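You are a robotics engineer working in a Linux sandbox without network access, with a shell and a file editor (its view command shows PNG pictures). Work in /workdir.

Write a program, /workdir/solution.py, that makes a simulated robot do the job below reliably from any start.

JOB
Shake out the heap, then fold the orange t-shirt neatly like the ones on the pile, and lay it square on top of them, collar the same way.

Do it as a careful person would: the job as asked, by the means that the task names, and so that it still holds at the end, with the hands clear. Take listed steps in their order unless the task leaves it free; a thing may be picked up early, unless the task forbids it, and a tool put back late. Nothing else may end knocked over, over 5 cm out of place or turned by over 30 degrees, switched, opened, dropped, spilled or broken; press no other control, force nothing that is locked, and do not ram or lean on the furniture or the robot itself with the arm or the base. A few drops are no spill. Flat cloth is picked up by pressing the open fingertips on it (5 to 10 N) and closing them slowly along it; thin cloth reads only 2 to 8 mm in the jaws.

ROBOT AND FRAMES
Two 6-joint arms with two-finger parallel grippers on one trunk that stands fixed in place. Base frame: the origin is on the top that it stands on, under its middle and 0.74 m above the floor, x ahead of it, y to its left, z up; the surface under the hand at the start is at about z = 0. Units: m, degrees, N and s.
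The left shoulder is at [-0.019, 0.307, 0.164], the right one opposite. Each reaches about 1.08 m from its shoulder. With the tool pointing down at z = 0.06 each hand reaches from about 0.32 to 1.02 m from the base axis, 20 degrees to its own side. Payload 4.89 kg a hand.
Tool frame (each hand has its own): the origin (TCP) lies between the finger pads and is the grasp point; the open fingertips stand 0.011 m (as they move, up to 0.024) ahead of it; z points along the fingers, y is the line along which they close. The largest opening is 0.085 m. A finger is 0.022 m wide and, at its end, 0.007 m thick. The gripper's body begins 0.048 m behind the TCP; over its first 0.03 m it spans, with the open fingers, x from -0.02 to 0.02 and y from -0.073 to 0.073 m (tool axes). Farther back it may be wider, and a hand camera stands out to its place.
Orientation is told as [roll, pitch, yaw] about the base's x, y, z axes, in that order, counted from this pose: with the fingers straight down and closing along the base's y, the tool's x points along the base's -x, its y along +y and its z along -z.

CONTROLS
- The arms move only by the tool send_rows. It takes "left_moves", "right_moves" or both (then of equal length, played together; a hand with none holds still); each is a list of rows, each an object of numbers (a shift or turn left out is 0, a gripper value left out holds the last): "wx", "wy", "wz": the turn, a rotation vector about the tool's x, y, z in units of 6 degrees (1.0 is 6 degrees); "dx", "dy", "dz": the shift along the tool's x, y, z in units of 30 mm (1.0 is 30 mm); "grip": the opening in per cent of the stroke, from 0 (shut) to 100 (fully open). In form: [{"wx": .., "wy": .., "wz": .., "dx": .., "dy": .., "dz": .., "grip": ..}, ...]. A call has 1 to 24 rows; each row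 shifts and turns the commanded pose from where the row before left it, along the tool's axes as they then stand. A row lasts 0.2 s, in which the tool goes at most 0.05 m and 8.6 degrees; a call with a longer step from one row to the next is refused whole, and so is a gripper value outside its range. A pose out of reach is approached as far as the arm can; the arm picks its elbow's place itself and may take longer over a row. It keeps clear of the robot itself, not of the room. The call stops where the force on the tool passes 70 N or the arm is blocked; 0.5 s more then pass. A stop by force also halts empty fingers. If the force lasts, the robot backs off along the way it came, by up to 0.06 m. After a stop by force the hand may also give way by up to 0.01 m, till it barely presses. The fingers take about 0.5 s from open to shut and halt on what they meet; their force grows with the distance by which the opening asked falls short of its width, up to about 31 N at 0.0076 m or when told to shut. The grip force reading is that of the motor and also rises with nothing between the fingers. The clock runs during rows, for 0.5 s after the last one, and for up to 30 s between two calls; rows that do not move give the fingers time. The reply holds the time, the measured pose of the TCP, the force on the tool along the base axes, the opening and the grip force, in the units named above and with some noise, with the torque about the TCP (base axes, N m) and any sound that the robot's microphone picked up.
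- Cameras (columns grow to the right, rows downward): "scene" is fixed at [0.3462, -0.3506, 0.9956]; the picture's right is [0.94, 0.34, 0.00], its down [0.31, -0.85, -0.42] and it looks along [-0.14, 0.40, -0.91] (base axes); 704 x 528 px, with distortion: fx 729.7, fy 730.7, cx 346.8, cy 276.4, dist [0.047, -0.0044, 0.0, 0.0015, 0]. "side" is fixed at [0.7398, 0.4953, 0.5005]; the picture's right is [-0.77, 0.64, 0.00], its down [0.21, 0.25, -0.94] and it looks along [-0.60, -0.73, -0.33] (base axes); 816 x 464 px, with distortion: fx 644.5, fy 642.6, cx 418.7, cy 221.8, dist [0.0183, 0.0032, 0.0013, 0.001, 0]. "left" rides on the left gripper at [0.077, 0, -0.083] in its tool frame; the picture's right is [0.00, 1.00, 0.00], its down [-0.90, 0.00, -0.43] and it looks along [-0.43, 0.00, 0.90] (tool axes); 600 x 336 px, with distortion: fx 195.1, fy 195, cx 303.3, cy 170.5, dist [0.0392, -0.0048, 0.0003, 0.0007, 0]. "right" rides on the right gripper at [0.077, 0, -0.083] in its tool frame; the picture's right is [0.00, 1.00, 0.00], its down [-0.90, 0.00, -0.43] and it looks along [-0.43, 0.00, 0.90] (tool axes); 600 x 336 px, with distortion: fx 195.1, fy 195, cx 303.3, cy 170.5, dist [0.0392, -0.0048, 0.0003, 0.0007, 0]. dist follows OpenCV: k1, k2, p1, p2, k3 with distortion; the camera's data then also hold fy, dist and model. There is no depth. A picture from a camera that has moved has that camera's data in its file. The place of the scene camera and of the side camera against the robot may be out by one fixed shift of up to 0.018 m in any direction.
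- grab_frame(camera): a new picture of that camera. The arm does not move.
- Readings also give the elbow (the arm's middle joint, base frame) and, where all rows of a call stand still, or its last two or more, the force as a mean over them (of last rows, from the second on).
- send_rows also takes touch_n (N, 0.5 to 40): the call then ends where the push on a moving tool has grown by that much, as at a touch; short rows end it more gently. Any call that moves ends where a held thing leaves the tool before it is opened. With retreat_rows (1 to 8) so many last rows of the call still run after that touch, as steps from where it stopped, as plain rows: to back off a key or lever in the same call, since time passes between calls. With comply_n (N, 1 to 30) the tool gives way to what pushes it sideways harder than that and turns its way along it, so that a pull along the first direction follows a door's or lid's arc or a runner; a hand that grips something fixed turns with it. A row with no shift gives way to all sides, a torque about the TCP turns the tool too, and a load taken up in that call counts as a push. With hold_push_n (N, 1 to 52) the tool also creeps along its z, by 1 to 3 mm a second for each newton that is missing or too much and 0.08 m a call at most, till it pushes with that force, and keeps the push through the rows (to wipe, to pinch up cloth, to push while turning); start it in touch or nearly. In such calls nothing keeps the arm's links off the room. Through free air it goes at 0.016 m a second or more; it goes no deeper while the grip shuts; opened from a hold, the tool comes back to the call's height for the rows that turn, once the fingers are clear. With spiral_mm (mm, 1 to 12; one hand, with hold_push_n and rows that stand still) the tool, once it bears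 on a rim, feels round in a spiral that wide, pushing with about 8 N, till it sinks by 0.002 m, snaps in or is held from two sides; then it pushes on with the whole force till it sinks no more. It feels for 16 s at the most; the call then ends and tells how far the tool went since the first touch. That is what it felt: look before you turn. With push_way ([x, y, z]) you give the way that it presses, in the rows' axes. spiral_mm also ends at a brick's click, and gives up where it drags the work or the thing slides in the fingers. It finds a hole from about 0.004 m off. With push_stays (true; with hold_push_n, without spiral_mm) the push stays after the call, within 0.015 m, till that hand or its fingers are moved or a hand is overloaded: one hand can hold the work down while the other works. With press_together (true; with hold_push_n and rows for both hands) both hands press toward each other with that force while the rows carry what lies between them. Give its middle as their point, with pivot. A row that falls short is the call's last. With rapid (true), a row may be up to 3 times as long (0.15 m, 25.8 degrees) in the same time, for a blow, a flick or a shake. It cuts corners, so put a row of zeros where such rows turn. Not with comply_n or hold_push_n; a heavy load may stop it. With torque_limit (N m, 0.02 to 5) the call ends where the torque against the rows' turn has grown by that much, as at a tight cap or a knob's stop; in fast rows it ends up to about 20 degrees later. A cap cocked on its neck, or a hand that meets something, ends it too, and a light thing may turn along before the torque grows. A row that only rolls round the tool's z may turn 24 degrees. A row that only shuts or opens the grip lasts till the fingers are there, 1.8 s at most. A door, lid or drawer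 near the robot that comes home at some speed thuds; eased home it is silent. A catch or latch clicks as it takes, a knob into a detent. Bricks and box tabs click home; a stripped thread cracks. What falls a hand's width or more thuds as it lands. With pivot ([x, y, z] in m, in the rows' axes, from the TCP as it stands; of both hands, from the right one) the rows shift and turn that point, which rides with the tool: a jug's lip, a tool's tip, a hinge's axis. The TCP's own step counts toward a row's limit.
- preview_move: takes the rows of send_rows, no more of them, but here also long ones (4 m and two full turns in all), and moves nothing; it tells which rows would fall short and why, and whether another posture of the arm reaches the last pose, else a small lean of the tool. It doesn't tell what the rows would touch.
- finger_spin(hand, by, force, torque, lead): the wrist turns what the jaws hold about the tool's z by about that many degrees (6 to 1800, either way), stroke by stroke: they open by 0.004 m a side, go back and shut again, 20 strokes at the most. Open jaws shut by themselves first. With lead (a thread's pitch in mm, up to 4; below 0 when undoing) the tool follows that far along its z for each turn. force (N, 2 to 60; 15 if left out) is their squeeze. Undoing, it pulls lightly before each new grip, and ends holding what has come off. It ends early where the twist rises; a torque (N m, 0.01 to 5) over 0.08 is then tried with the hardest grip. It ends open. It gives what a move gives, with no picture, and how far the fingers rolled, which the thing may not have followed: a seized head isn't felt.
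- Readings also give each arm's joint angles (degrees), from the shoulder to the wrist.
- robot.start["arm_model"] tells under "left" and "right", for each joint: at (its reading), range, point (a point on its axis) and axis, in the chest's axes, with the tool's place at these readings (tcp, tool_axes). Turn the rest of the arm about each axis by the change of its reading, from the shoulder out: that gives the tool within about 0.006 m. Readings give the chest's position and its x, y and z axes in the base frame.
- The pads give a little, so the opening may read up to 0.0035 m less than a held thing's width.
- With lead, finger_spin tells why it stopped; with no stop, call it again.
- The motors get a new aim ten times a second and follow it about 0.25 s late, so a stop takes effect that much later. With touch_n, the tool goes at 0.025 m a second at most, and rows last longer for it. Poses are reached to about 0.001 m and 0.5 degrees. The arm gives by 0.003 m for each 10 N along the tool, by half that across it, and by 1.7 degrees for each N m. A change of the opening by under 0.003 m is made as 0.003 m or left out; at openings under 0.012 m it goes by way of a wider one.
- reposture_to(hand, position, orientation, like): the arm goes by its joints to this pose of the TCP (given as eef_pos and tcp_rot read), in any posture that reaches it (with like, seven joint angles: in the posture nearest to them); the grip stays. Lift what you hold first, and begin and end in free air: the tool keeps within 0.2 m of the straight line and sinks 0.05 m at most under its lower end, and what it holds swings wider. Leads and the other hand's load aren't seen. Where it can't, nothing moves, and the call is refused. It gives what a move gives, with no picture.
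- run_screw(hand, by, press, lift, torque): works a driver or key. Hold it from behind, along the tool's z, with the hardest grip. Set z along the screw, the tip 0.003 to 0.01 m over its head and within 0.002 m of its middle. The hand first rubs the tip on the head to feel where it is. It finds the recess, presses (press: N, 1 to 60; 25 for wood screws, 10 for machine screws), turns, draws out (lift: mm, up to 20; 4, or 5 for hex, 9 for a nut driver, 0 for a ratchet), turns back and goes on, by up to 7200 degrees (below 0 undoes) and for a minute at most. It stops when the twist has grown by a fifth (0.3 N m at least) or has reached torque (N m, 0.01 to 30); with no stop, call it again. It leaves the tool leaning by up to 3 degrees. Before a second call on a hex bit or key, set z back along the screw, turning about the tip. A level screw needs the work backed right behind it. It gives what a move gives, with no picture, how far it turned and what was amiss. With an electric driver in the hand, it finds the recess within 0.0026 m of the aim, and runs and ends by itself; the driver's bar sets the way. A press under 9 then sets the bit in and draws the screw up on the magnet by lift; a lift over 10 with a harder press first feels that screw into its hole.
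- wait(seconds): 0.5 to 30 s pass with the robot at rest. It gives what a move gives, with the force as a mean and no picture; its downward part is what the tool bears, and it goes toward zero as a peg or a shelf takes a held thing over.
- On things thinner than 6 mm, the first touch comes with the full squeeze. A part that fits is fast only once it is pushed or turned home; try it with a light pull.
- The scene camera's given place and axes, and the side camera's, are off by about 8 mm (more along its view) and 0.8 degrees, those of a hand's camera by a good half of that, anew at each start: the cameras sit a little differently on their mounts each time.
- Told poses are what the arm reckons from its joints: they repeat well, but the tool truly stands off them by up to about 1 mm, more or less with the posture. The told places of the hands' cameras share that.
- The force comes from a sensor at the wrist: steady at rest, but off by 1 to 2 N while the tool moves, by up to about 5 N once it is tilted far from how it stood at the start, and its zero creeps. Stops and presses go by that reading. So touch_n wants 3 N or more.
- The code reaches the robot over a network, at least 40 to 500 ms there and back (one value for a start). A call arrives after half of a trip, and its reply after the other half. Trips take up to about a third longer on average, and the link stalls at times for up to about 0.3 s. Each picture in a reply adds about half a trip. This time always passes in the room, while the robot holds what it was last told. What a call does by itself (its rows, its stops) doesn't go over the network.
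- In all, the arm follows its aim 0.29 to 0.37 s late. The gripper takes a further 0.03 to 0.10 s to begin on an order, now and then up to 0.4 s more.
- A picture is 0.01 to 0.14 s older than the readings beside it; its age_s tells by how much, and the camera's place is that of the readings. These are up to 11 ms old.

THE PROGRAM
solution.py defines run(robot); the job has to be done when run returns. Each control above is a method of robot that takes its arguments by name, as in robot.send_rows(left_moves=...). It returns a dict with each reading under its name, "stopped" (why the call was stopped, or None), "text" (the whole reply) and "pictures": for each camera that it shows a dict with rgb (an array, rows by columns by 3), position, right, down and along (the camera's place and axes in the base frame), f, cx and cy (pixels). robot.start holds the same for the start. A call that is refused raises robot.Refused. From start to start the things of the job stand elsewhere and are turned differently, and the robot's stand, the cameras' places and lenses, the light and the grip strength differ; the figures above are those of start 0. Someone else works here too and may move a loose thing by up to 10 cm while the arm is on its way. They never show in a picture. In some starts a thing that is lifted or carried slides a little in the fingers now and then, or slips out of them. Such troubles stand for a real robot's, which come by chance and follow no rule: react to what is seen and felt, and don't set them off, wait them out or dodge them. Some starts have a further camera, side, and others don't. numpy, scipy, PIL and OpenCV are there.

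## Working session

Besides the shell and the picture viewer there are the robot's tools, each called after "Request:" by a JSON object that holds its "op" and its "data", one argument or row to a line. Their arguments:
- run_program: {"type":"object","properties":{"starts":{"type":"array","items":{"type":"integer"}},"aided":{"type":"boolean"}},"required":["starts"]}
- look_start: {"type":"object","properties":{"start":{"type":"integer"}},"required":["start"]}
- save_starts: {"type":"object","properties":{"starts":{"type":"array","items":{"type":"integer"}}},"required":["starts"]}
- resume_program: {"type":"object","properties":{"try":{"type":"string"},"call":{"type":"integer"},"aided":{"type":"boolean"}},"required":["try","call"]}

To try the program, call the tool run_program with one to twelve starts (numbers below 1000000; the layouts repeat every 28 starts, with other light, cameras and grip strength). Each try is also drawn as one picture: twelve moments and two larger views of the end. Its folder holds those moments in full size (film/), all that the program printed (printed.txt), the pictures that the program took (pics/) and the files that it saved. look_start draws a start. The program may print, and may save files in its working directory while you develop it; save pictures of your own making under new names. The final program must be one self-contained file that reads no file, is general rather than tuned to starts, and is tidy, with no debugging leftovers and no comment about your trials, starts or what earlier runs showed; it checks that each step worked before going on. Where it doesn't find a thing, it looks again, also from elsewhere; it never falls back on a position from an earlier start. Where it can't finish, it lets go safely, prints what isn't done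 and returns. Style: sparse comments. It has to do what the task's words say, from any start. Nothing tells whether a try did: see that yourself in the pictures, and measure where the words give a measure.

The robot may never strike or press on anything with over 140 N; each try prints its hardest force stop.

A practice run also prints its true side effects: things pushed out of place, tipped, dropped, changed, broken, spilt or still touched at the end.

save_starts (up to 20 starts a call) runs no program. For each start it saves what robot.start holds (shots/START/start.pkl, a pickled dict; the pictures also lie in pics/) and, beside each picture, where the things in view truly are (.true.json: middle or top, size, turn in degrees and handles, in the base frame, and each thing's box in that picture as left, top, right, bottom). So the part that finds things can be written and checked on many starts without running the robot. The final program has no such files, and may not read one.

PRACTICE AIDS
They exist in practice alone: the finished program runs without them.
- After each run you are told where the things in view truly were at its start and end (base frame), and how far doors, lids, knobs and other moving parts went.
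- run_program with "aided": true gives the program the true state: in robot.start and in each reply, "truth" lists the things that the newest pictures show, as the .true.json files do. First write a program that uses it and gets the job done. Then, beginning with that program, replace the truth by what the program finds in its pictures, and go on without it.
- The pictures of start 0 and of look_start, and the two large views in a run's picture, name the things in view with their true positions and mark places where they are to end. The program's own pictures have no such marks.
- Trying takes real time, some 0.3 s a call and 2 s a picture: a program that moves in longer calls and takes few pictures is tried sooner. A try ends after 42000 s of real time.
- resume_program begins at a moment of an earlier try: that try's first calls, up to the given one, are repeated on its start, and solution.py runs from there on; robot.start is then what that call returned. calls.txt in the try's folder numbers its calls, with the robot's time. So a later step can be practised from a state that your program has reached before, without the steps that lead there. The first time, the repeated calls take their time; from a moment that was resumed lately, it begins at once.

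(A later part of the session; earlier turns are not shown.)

View /workdir/v/a.jpg

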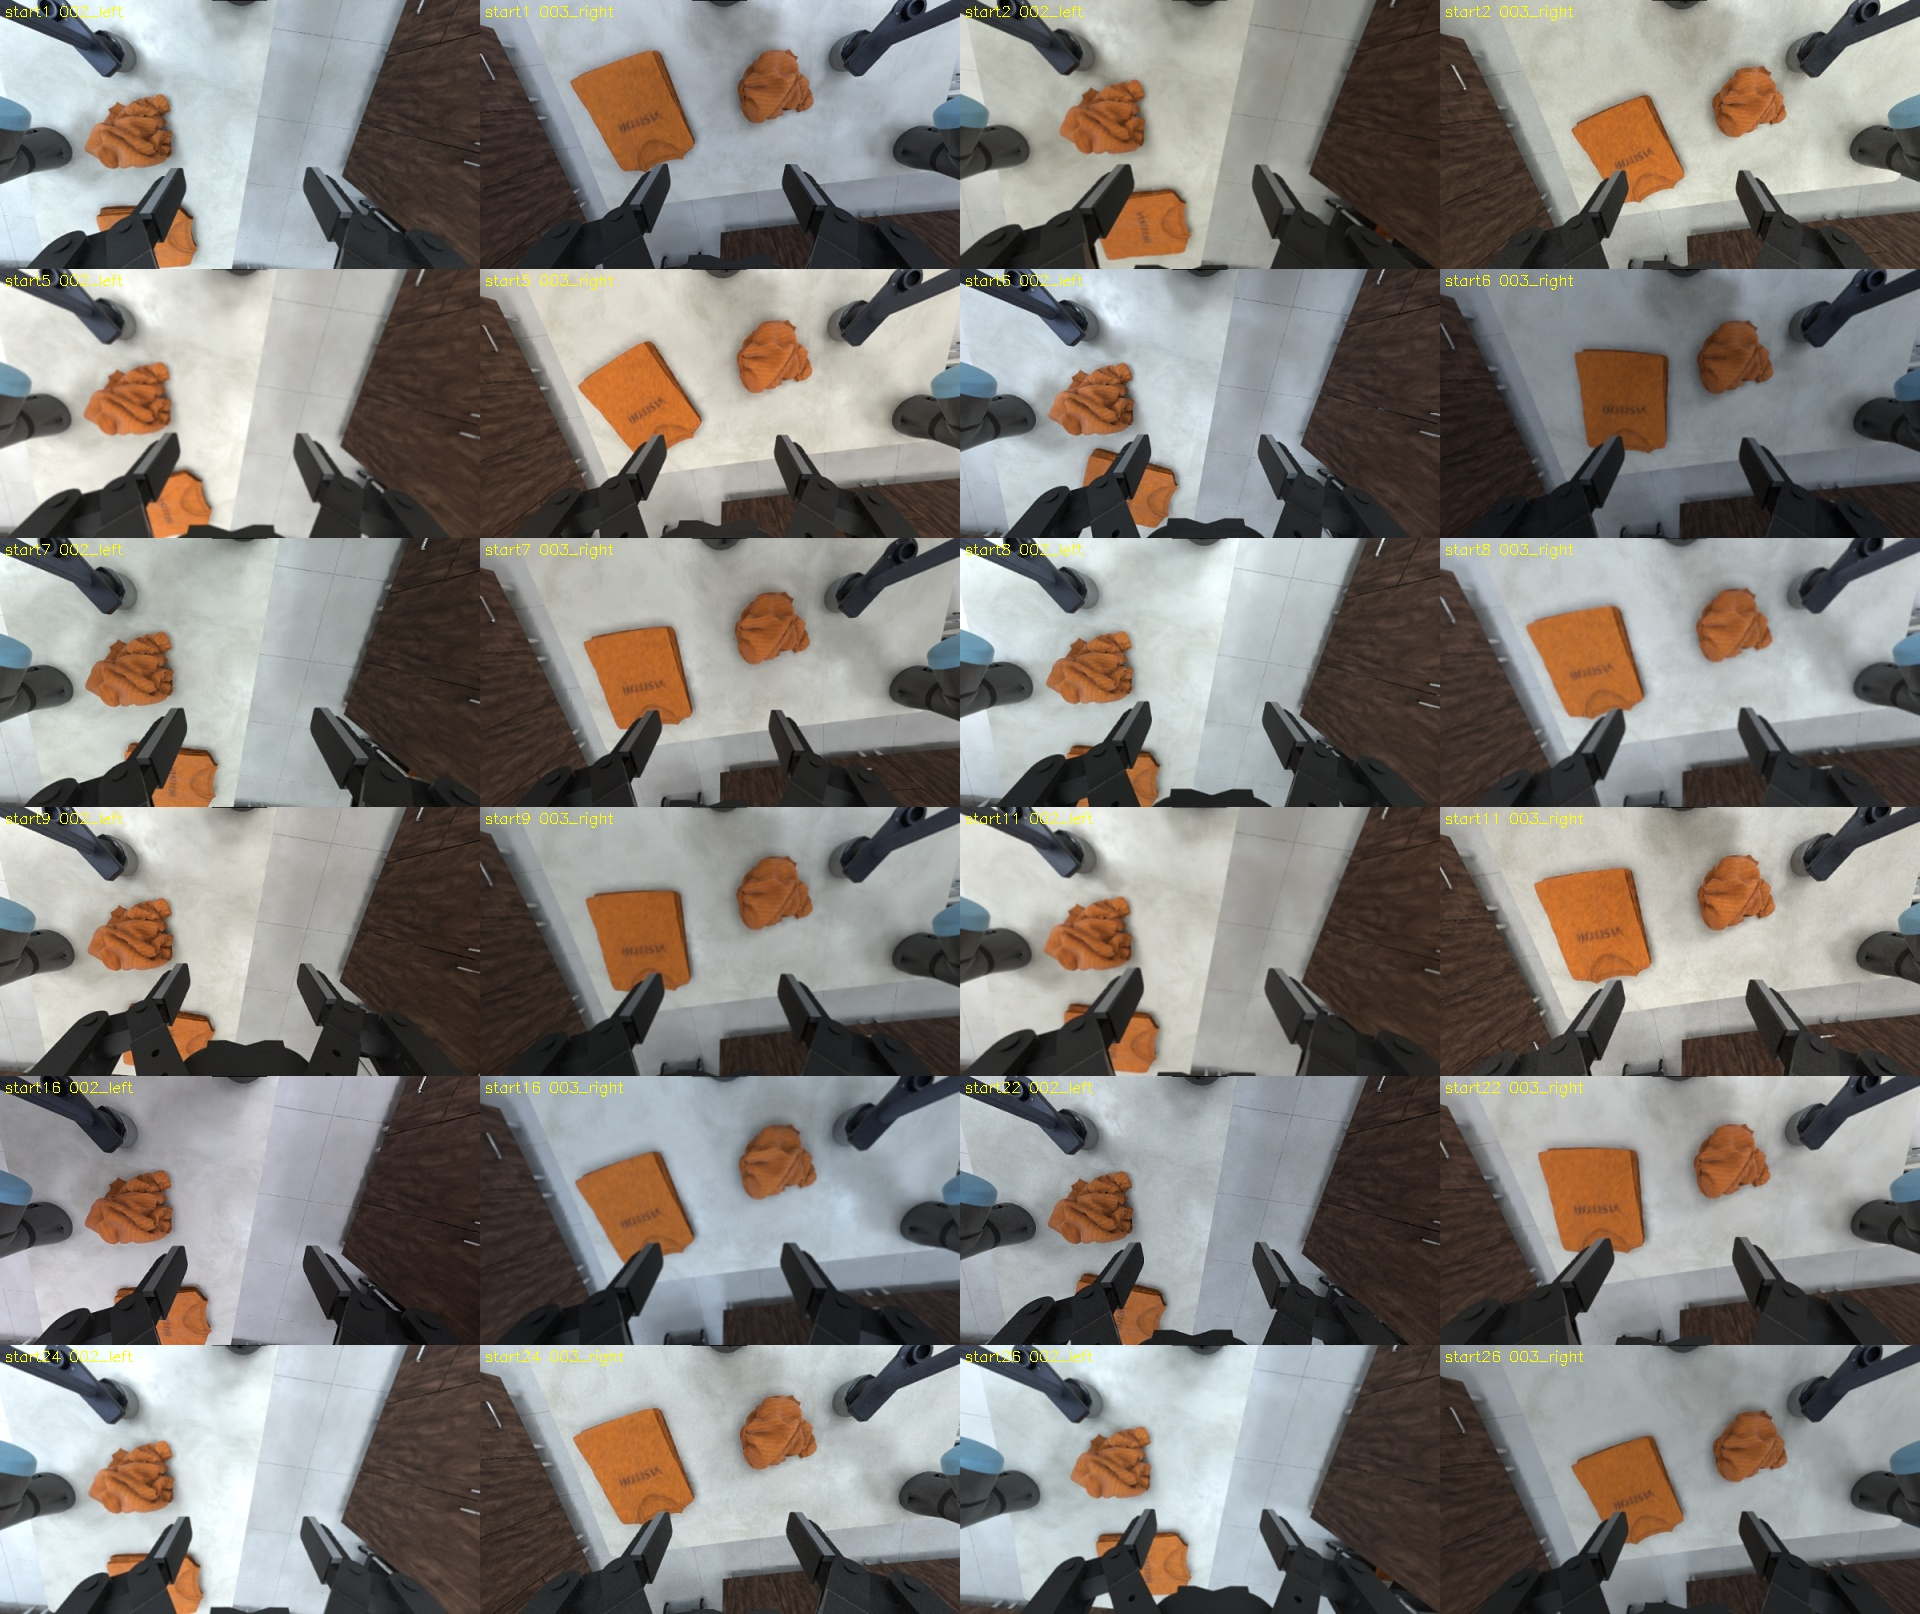

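```bash
cd /workdir; cat dev/p_kin.py dev/p_rig.py dev/p_see.py
```

```text
import numpy as np
import cv2
from scipy import ndimage, optimize
from scipy.spatial.transform import Rotation

HANDS = ("left", "right")
OTHER = {"left": "right", "right": "left"}
UP = np.array([0.0, 0.0, 1.0])
TOOL_DOWN = np.diag([-1.0, 1.0, -1.0])


class Failed(Exception):
    """A step did not work out."""


def unit(v):
    v = np.asarray(v, float)
    return v / max(np.linalg.norm(v), 1e-9)


def at(xy, z=0.0):
    return np.array([xy[0], xy[1], z], float)


def heading(degrees):
    return np.array([np.cos(np.radians(degrees)), np.sin(np.radians(degrees)), 0.0])


def spin(axis, degrees):
    return Rotation.from_rotvec(unit(axis) * np.radians(degrees)).as_matrix()


def turn_between(a, b):
    return np.degrees(np.arccos(np.clip((np.trace(a.T @ b) - 1) / 2, -1, 1)))


def tool(fingers, jaw):
    """Tool axes with the fingers along one direction, closing along the other."""
    z = unit(fingers)
    y = unit(jaw - z * (z @ jaw))
    return np.column_stack([np.cross(y, z), y, z])


def blend(a, b, t):
    turn = Rotation.from_matrix(a[1].T @ b[1]).as_rotvec()
    return a[0] + (b[0] - a[0]) * t, a[1] @ Rotation.from_rotvec(turn * t).as_matrix()


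# ---------------------------------------------------------------- kinematics

def gaps(a, b):
    """Distances between two lists of capsules (start, end, radius)."""
    p, d = a[:, None, :3], (a[:, 3:6] - a[:, :3])[:, None]
    q, e = b[None, :, :3], (b[:, 3:6] - b[:, :3])[None]
    r = p - q
    dd, ee, de = (d * d).sum(2) + 1e-9, (e * e).sum(2) + 1e-9, (d * e).sum(2)
    dr, er = (d * r).sum(2), (e * r).sum(2)
    s = np.clip((de * er - dr * ee) / (dd * ee - de * de + 1e-12), 0, 1)
    t = np.clip((de * s + er) / ee, 0, 1)
    s = np.clip((de * t - dr) / dd, 0, 1)
    return np.linalg.norm(r + d * s[..., None] - e * t[..., None], axis=2) - a[:, None, 6] - b[None, :, 6]


def capsules(*items):
    return np.array([[*a, *b, r] for a, b, r in items], float).reshape(-1, 7)


MAST = capsules(((0, 0, 0), (0, 0, 0.04), 0.05), ((0.045, 0, 0.08), (-0.1, 0, 0.08), 0.035),
                ((-0.01, 0, 0.1), (-0.2, 0, 1.0), 0.03), ((-0.19, -0.04, 1.0), (-0.19, 0.04, 1.0), 0.07))


class Arm:
    UPPER, FORE, OFFSET, WRIST, HAND = 0.425, 0.392, 0.134, 0.1, 0.242

    def __init__(self, model, chest):
        self.base = np.array(model["point"][0]) + chest
        self.side = np.sign(self.base[1])
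        self.low, self.high = np.delete(np.array(model["range"], float), 2, 0).T

    def _plane(self, pan):
        out = heading(-self.side * pan)
        return out, self.side * np.array([out[1], -out[0], 0.0])

    def chain(self, q):
        out, inward = self._plane(q[0])
        angles = np.radians([q[1], q[1] + q[2], q[1] + q[2] - q[3] + 90, q[1] + q[2] - q[3] + 180])
        upper, fore, link, normal = np.outer(np.sin(angles), out) + np.outer(np.cos(angles), UP)
        elbow = self.base + 0.007 * inward + self.UPPER * upper
        wrist1 = elbow + self.FORE * fore
        wrist2 = wrist1 + (self.OFFSET - 0.007) * inward
        wrist3 = wrist2 + self.WRIST * link
        bend, roll = np.radians(q[4]), np.radians(q[5])
        z = normal * np.sin(bend) + inward * np.cos(bend)
        across = inward * np.sin(bend) - normal * np.cos(bend)
        x = -link * np.cos(roll) + across * np.sin(roll)
        y = self.side * (link * np.sin(roll) + across * np.cos(roll)) * -1
        return inward, link, elbow, wrist1, wrist2, wrist3, wrist3 + self.HAND * z, np.column_stack([x, y, z])

    def pose(self, q):
        return self.chain(q)[-2:]

    def solve(self, p, axes, margin=3.0):
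        """Joint angles with the elbow up, or None."""
        z = axes[:, 2]
        centre = p - self.HAND * z - self.base
        radius = np.hypot(centre[0], centre[1])
        if radius < self.OFFSET + 0.03:
            return None
        pan = -self.side * np.degrees(np.arctan2(centre[1], centre[0])) - np.degrees(np.arcsin(self.OFFSET / radius))
        out, inward = self._plane(pan)
        bend = np.degrees(np.arccos(np.clip(z @ inward, -1, 1)))
        if not 14 < bend < 166:
            return None
        slope = np.arctan2(z @ out, z[2]) % (2 * np.pi) - np.pi / 2
        link = np.sin(slope) * out + np.cos(slope) * UP
        r, h = centre @ out - self.WRIST * np.sin(slope), centre[2] - self.WRIST * np.cos(slope)
        c = (r * r + h * h - self.UPPER ** 2 - self.FORE ** 2) / (2 * self.UPPER * self.FORE)
        if abs(c) > 0.985:
            return None
        elbow = np.arccos(c)
        lift = np.arctan2(r, h) - np.arctan2(self.FORE * np.sin(elbow), self.UPPER + self.FORE * c)
        across = unit(inward - z * (z @ inward))
        roll = np.arctan2(axes[:, 0] @ across, -axes[:, 0] @ link)
        q = np.array([pan, *np.degrees([lift, elbow, lift + elbow - slope + np.pi / 2]), bend, np.degrees(roll)])
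        return q if np.all(q > self.low + margin) and np.all(q < self.high - margin) else None

    def body(self, q, opening=0.085):
        inward, link, elbow, wrist1, wrist2, wrist3, p, axes = self.chain(q)
        x, y, z = axes.T
        spread = (0.015 + 0.4 * opening) * y
        return capsules(
            (at(self.base, 0.0), at(self.base, 0.17), 0.072),
            (self.base, self.base + 0.15 * inward, 0.064),
            (self.base + 0.138 * inward, elbow + 0.131 * inward, 0.056),
            (elbow + 0.14 * inward, elbow, 0.064),
            (elbow, wrist1, 0.045),
            (wrist1 - 0.01 * inward, wrist2, 0.046),
            (wrist2 - 0.015 * link, wrist3, 0.046),
            (wrist3 - 0.015 * z, p - 0.11 * z, 0.048),
            (p + 0.088 * x - 0.1 * z, p + 0.03 * x - 0.12 * z, 0.025),
            (p - 0.06 * z + spread, p - 0.06 * z - spread, 0.026),
            (p + opening / 2 * y, p - opening / 2 * y, 0.012))

    def room(self, q, opening=0.085, things=MAST, floor=0.0):
        """Least clearance of this arm from itself, the table and the given capsules."""
        body = self.body(q, opening)
        own = min(gaps(body[:3], body[5:]).min(), gaps(body[3:5], body[7:]).min() + 0.02)
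        table = (np.minimum(body[3:10, 2], body[3:10, 5]) - body[3:10, 6]).min() - floor
        return min(own, gaps(body[2:], things).min(), table + 0.015)


# -------------------------------------------------------------------- motion

class Rig:
    """Both arms: checked paths are queued as poses and sent as rows."""

    def __init__(self, robot):
        self.robot = robot
        chest = np.array(robot.start["chest position"])
        self.arm = {h: Arm(robot.start["arm_model"][h], chest) for h in HANDS}
        self.queue, self.rapid = [], False
        self.things = MAST
        self.random = np.random.default_rng(0)
        self._read(robot.start)
        self.grip = {h: 100.0 * min(self.opening(h) / 0.085, 1) for h in HANDS}

    def _read(self, reply):
        self.reply = reply
        self.pose = {h: (np.array(reply[h + "_eef_pos"], float),
                         Rotation.from_euler("xyz", reply[h + "_tcp_rot"], degrees=True).as_matrix() @ TOOL_DOWN)
                     for h in HANDS}
        self.sent = dict(self.pose)
        self.q = {h: np.delete(np.array(reply[h + "_joint angles"], float), 2) for h in HANDS}

    def opening(self, hand):
        return self.reply[hand + "_opening"]

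    def force(self, hand):
        return np.array(self.reply[hand + "_wrist_force"], float)

    def place(self, hand):
        return self.pose[hand][0].copy()

    def room(self, q, moving=HANDS, extra=None):
        things = self.things if extra is None else np.vstack([self.things, extra])
        width = {h: self.grip[h] * 0.00085 for h in HANDS}
        between = gaps(*(self.arm[h].body(q[h], width[h]) for h in HANDS)).min()
        return min(between, *(self.arm[h].room(q[h], width[h], things) for h in moving))

    def joints(self, poses, least=0.005):
        """Joint angles of both arms for these poses, or None where out of reach or too tight."""
        q = dict(self.q)
        for h, pose in poses.items():
            q[h] = self.arm[h].solve(*pose)
            if q[h] is None:
                return None
        return q if self.room(q, tuple(poses)) > least else None

    def _push(self, steps, rapid):
        if rapid != self.rapid:
            self.send()
        self.rapid = rapid
        for poses, q in steps:
            self.pose, self.q = {**self.pose, **poses}, q
            self.queue.append({h: (*pose, self.grip[h]) for h, pose in poses.items()})

    def send(self, **options):
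        """Play what is queued; tells why it stopped early, if it did."""
        queue, self.queue = self.queue, []
        calls = -(-len(queue) // 24)
        for k in range(calls):
            chunk = queue[k * len(queue) // calls:(k + 1) * len(queue) // calls]
            moves = {}
            for h in HANDS:
                if not any(h in step for step in chunk):
                    continue
                p, axes = self.sent[h]
                moves[h + "_moves"] = rows = []
                for step in chunk:
                    row = {"dx": 0.0}
                    if h in step:
                        shift = axes.T @ (step[h][0] - p) / 0.03
                        turn = Rotation.from_matrix(axes.T @ step[h][1]).as_rotvec(degrees=True) / 6
                        p, axes, grip = step[h]
                        row = dict(zip(("dx", "dy", "dz", "wx", "wy", "wz", "grip"), map(float, (*shift, *turn, grip))))
                    rows.append(row)
            if self.rapid:
                options["rapid"] = True
            self._read(self.robot.send_rows(**moves, **options))
            if self.reply["stopped"]:
                return self.reply["stopped"]
        return None

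    @staticmethod
    def _spaced(samples, step, turn):
        """Pick evenly spaced samples (poses, joints) so that no row is too long."""
        cost = [max(max(np.linalg.norm(b[0][h][0] - a[0][h][0]) / step, turn_between(a[0][h][1], b[0][h][1]) / turn,
                        np.abs(b[1][h] - a[1][h]).max() / (turn + 8)) for h in b[0])
                for a, b in zip(samples, samples[1:])]
        total = np.concatenate([[0], np.cumsum(np.maximum(cost, 1e-6))])
        count = max(int(np.ceil(total[-1] - 1e-6)), 1)
        picked = []
        for place in np.interp(np.linspace(0, total[-1], count + 1)[1:], total, np.arange(len(total))):
            k = min(int(place), len(samples) - 2)
            a, b, t = samples[k], samples[k + 1], place - k
            picked.append(({h: blend(a[0][h], b[0][h], t) for h in b[0]}, {h: a[1][h] + t * (b[1][h] - a[1][h]) for h in HANDS}))
        return picked

    def trace(self, waypoints, start=None, least=0.005):
        """Samples along straight lines through the waypoints ({hand: pose}), or None."""
        here = start or {h: self.pose[h] for h in waypoints[0]}
        samples = [(here, self.q if start is None else self.joints(start, least))]
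        if samples[0][1] is None:
            return None
        least = min(least, self.room(samples[0][1], tuple(here)) - 0.002)
        for goal in waypoints:
            count = 1 + int(max(np.linalg.norm(goal[h][0] - here[h][0]) / 0.03 + turn_between(goal[h][1], here[h][1]) / 8 for h in goal))
            for k in range(1, count + 1):
                poses = {h: blend(here[h], goal[h], k / count) for h in goal}
                q = self.joints(poses, least)
                if q is None or max(np.abs(q[h] - samples[-1][1][h]).max() for h in HANDS) > 45:
                    return None
                samples.append((poses, q))
            here = goal
        return samples

    def glide(self, *waypoints, speed=0.24):
        samples = self.trace(waypoints)
        if samples is None:
            raise Failed("no clear path")
        rapid = speed > 0.245
        self._push(self._spaced(samples, speed * 0.2, 20 if rapid else 8.2), rapid)

    def travel(self, goals, avoid=None, speed=0.5):
        """Move in joint space round all obstacles to the given poses."""
        end = self.joints(goals)
        if end is None:
            raise Failed("pose out of reach")
        moving = tuple(goals)

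        def room(q):
            return min(self.room(q, moving, avoid), *(self.arm[h].pose(q[h])[0][2] - 0.04 for h in moving))

        least = min(0.03, room(self.q) - 0.004, room(end) - 0.004)

        def leg(a, b):
            count = 2 + int(max(np.abs(b[h] - a[h]).max() for h in moving) / 3)
            path = [{h: a[h] + (b[h] - a[h]) * k / count for h in HANDS} for k in range(1, count + 1)]
            return path if all(room(q) > least for q in path[count // 2::-1] + path[count // 2:]) else None

        path = leg(self.q, end)
        for attempt in range(600):
            if path:
                break
            via = [dict(self.q), dict(self.q)]
            for h in moving:
                detour = self.random.normal(size=6) * (8 + attempt / 12) * np.array([1, 1, 1, 1, 0.5, 0.5])
                for q, t in zip(via, np.sort(self.random.uniform(0, 1, 2))):
                    q[h] = np.clip(self.q[h] + t * (end[h] - self.q[h]) + detour, self.arm[h].low + 5, self.arm[h].high - 5)
                    q[h][2], q[h][4] = max(q[h][2], 22), np.clip(q[h][4], 20, 160)
            if all(room(q) > least for q in via):
                first = leg(self.q, via[0])
                last = first and leg(via[1], end)
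                middle = last and leg(*via)
                path = middle and first + middle + last
        if not path:
            raise Failed("no way round")
        samples = [({h: self.arm[h].pose(q[h]) for h in moving}, q) for q in [self.q] + path]
        samples[0], samples[-1] = ({h: self.pose[h] for h in moving}, self.q), (goals, end)
        rapid = speed > 0.245
        self._push(self._spaced(samples, speed * 0.2, 20 if rapid else 8.2), rapid)

    def pause(self, rows, hands=HANDS):
        self._push([({h: self.pose[h] for h in hands}, self.q)] * rows, self.rapid)

    def look(self, camera):
        self.send()
        return self.robot.grab_frame(camera=camera)["pictures"][camera]

    def strain(self, hand, pose, things):
        """How awkward a pose is, with its joint angles; infinite where it cannot be taken."""
        arm = self.arm[hand]
        q = arm.solve(*pose, margin=6)
        if q is None:
            return np.inf, None
        room = arm.room(q, self.grip[hand] * 0.00085, things)
        if room < 0.008:
            return np.inf, None
        short = np.array([(0.035 - room) / 0.012, (36 - q[2]) / 8, (abs(q[4] - 90) - 50) / 10, (abs(q[5]) - 145) / 12])
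        return (np.maximum(short, 0) ** 2).sum(), q

    def _tilts(self, hand, path, others):
        """The cheapest way to lean the tool along a path of upright poses."""
        arm = self.arm[hand]
        layer = [(0.0, self.pose[hand], self.q[hand], None)]
        for (p, axes), other in zip(path, others):
            out = unit(at(p - arm.base))
            things = self.things if other is None else np.vstack([self.things, other])
            before = np.array([node[2] for node in layer])
            spent = np.array([node[0] for node in layer])
            fresh = []
            for sideways in (0, -25, 25):
                for tilt in range(-36, 121, 12):
                    pose = p, spin(np.cross(out, UP), tilt) @ spin(out, sideways) @ axes
                    cost, q = self.strain(hand, pose, things)
                    if q is not None:
                        total = spent + (((before - q) / 35) ** 2).sum(1)
                        cost += ((tilt / 50) ** 2 + (sideways / 35) ** 2) * (4 if p[2] < 0.12 else 1)
                        fresh.append((total.min() + cost, pose, q, layer[total.argmin()]))
            if not fresh:
                return None
            layer = fresh
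        node, nodes = min(layer, key=lambda n: n[0]), []
        while node[3] is not None:
            nodes.insert(0, node)
            node = node[3]
        return nodes

    def steer(self, paths, speed=0.24):
        """Follow paths of upright poses, leaning each tool as far as reach and room ask."""
        count = len(next(iter(paths.values())))
        for order in (list(paths), list(paths)[::-1]):
            plan = {}
            for h in order:
                o = OTHER[h]
                if o in plan:
                    others = [self.arm[o].body(node[2], 0.02) for node in plan[o]]
                else:
                    others = [None if o in paths else self.arm[o].body(self.q[o])] * count
                plan[h] = self._tilts(h, paths[h], others)
                if plan[h] is None:
                    break
            else:
                waypoints = [{h: plan[h][k][1] for h in paths} for k in range(count)]
                if self.trace(waypoints):
                    return self.glide(*waypoints, speed=speed)
        raise Failed("no clear path")


# -------------------------------------------------------------------- vision

CELL = 0.003
GRID = np.stack(np.meshgrid(np.arange(-0.3, 1.1, CELL), np.arange(-0.9, 0.9, CELL), indexing="ij"), -1)


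def cell(xy):
    return np.clip(np.round((np.asarray(xy)[..., :2] - GRID[0, 0]) / CELL).astype(int), 0, np.array(GRID.shape[:2]) - 1)


def sample(image, xy):
    index = cell(xy)
    return image[index[..., 0], index[..., 1]]


def project(pic, points):
    """Pixels of base-frame points, and their depth."""
    d = points - np.asarray(pic["position"])
    depth = d @ np.asarray(pic["along"])
    x, y = (d @ np.asarray(pic[k]) / np.maximum(depth, 1e-3) for k in ("right", "down"))
    k1, k2, p1, p2, k3 = pic.get("dist", np.zeros(5))
    r2 = np.minimum(x * x + y * y, 4.0)
    gain = 1 + r2 * (k1 + r2 * (k2 + r2 * k3))
    u = (x * gain + 2 * p1 * x * y + p2 * (r2 + 2 * x * x)) * pic["f"] + pic["cx"]
    v = (y * gain + 2 * p2 * x * y + p1 * (r2 + 2 * y * y)) * pic.get("fy", pic["f"]) + pic["cy"]
    bad = (depth < 0.01) | (r2 >= 4)
    return np.where(bad, -9, u).astype(np.float32), np.where(bad, -9, v).astype(np.float32), depth


def warmth(rgb):
    r, b = rgb[..., 0].astype(np.float32), rgb[..., 2].astype(np.float32)
    return (r - b) / (r + b + 40)


def flatten(pic, z=0.0, image=None):
    u, v, _ = project(pic, np.dstack([GRID, np.full(GRID.shape[:2], z)]))
    return cv2.remap(pic["rgb"] if image is None else image, u, v, cv2.INTER_LINEAR)
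```

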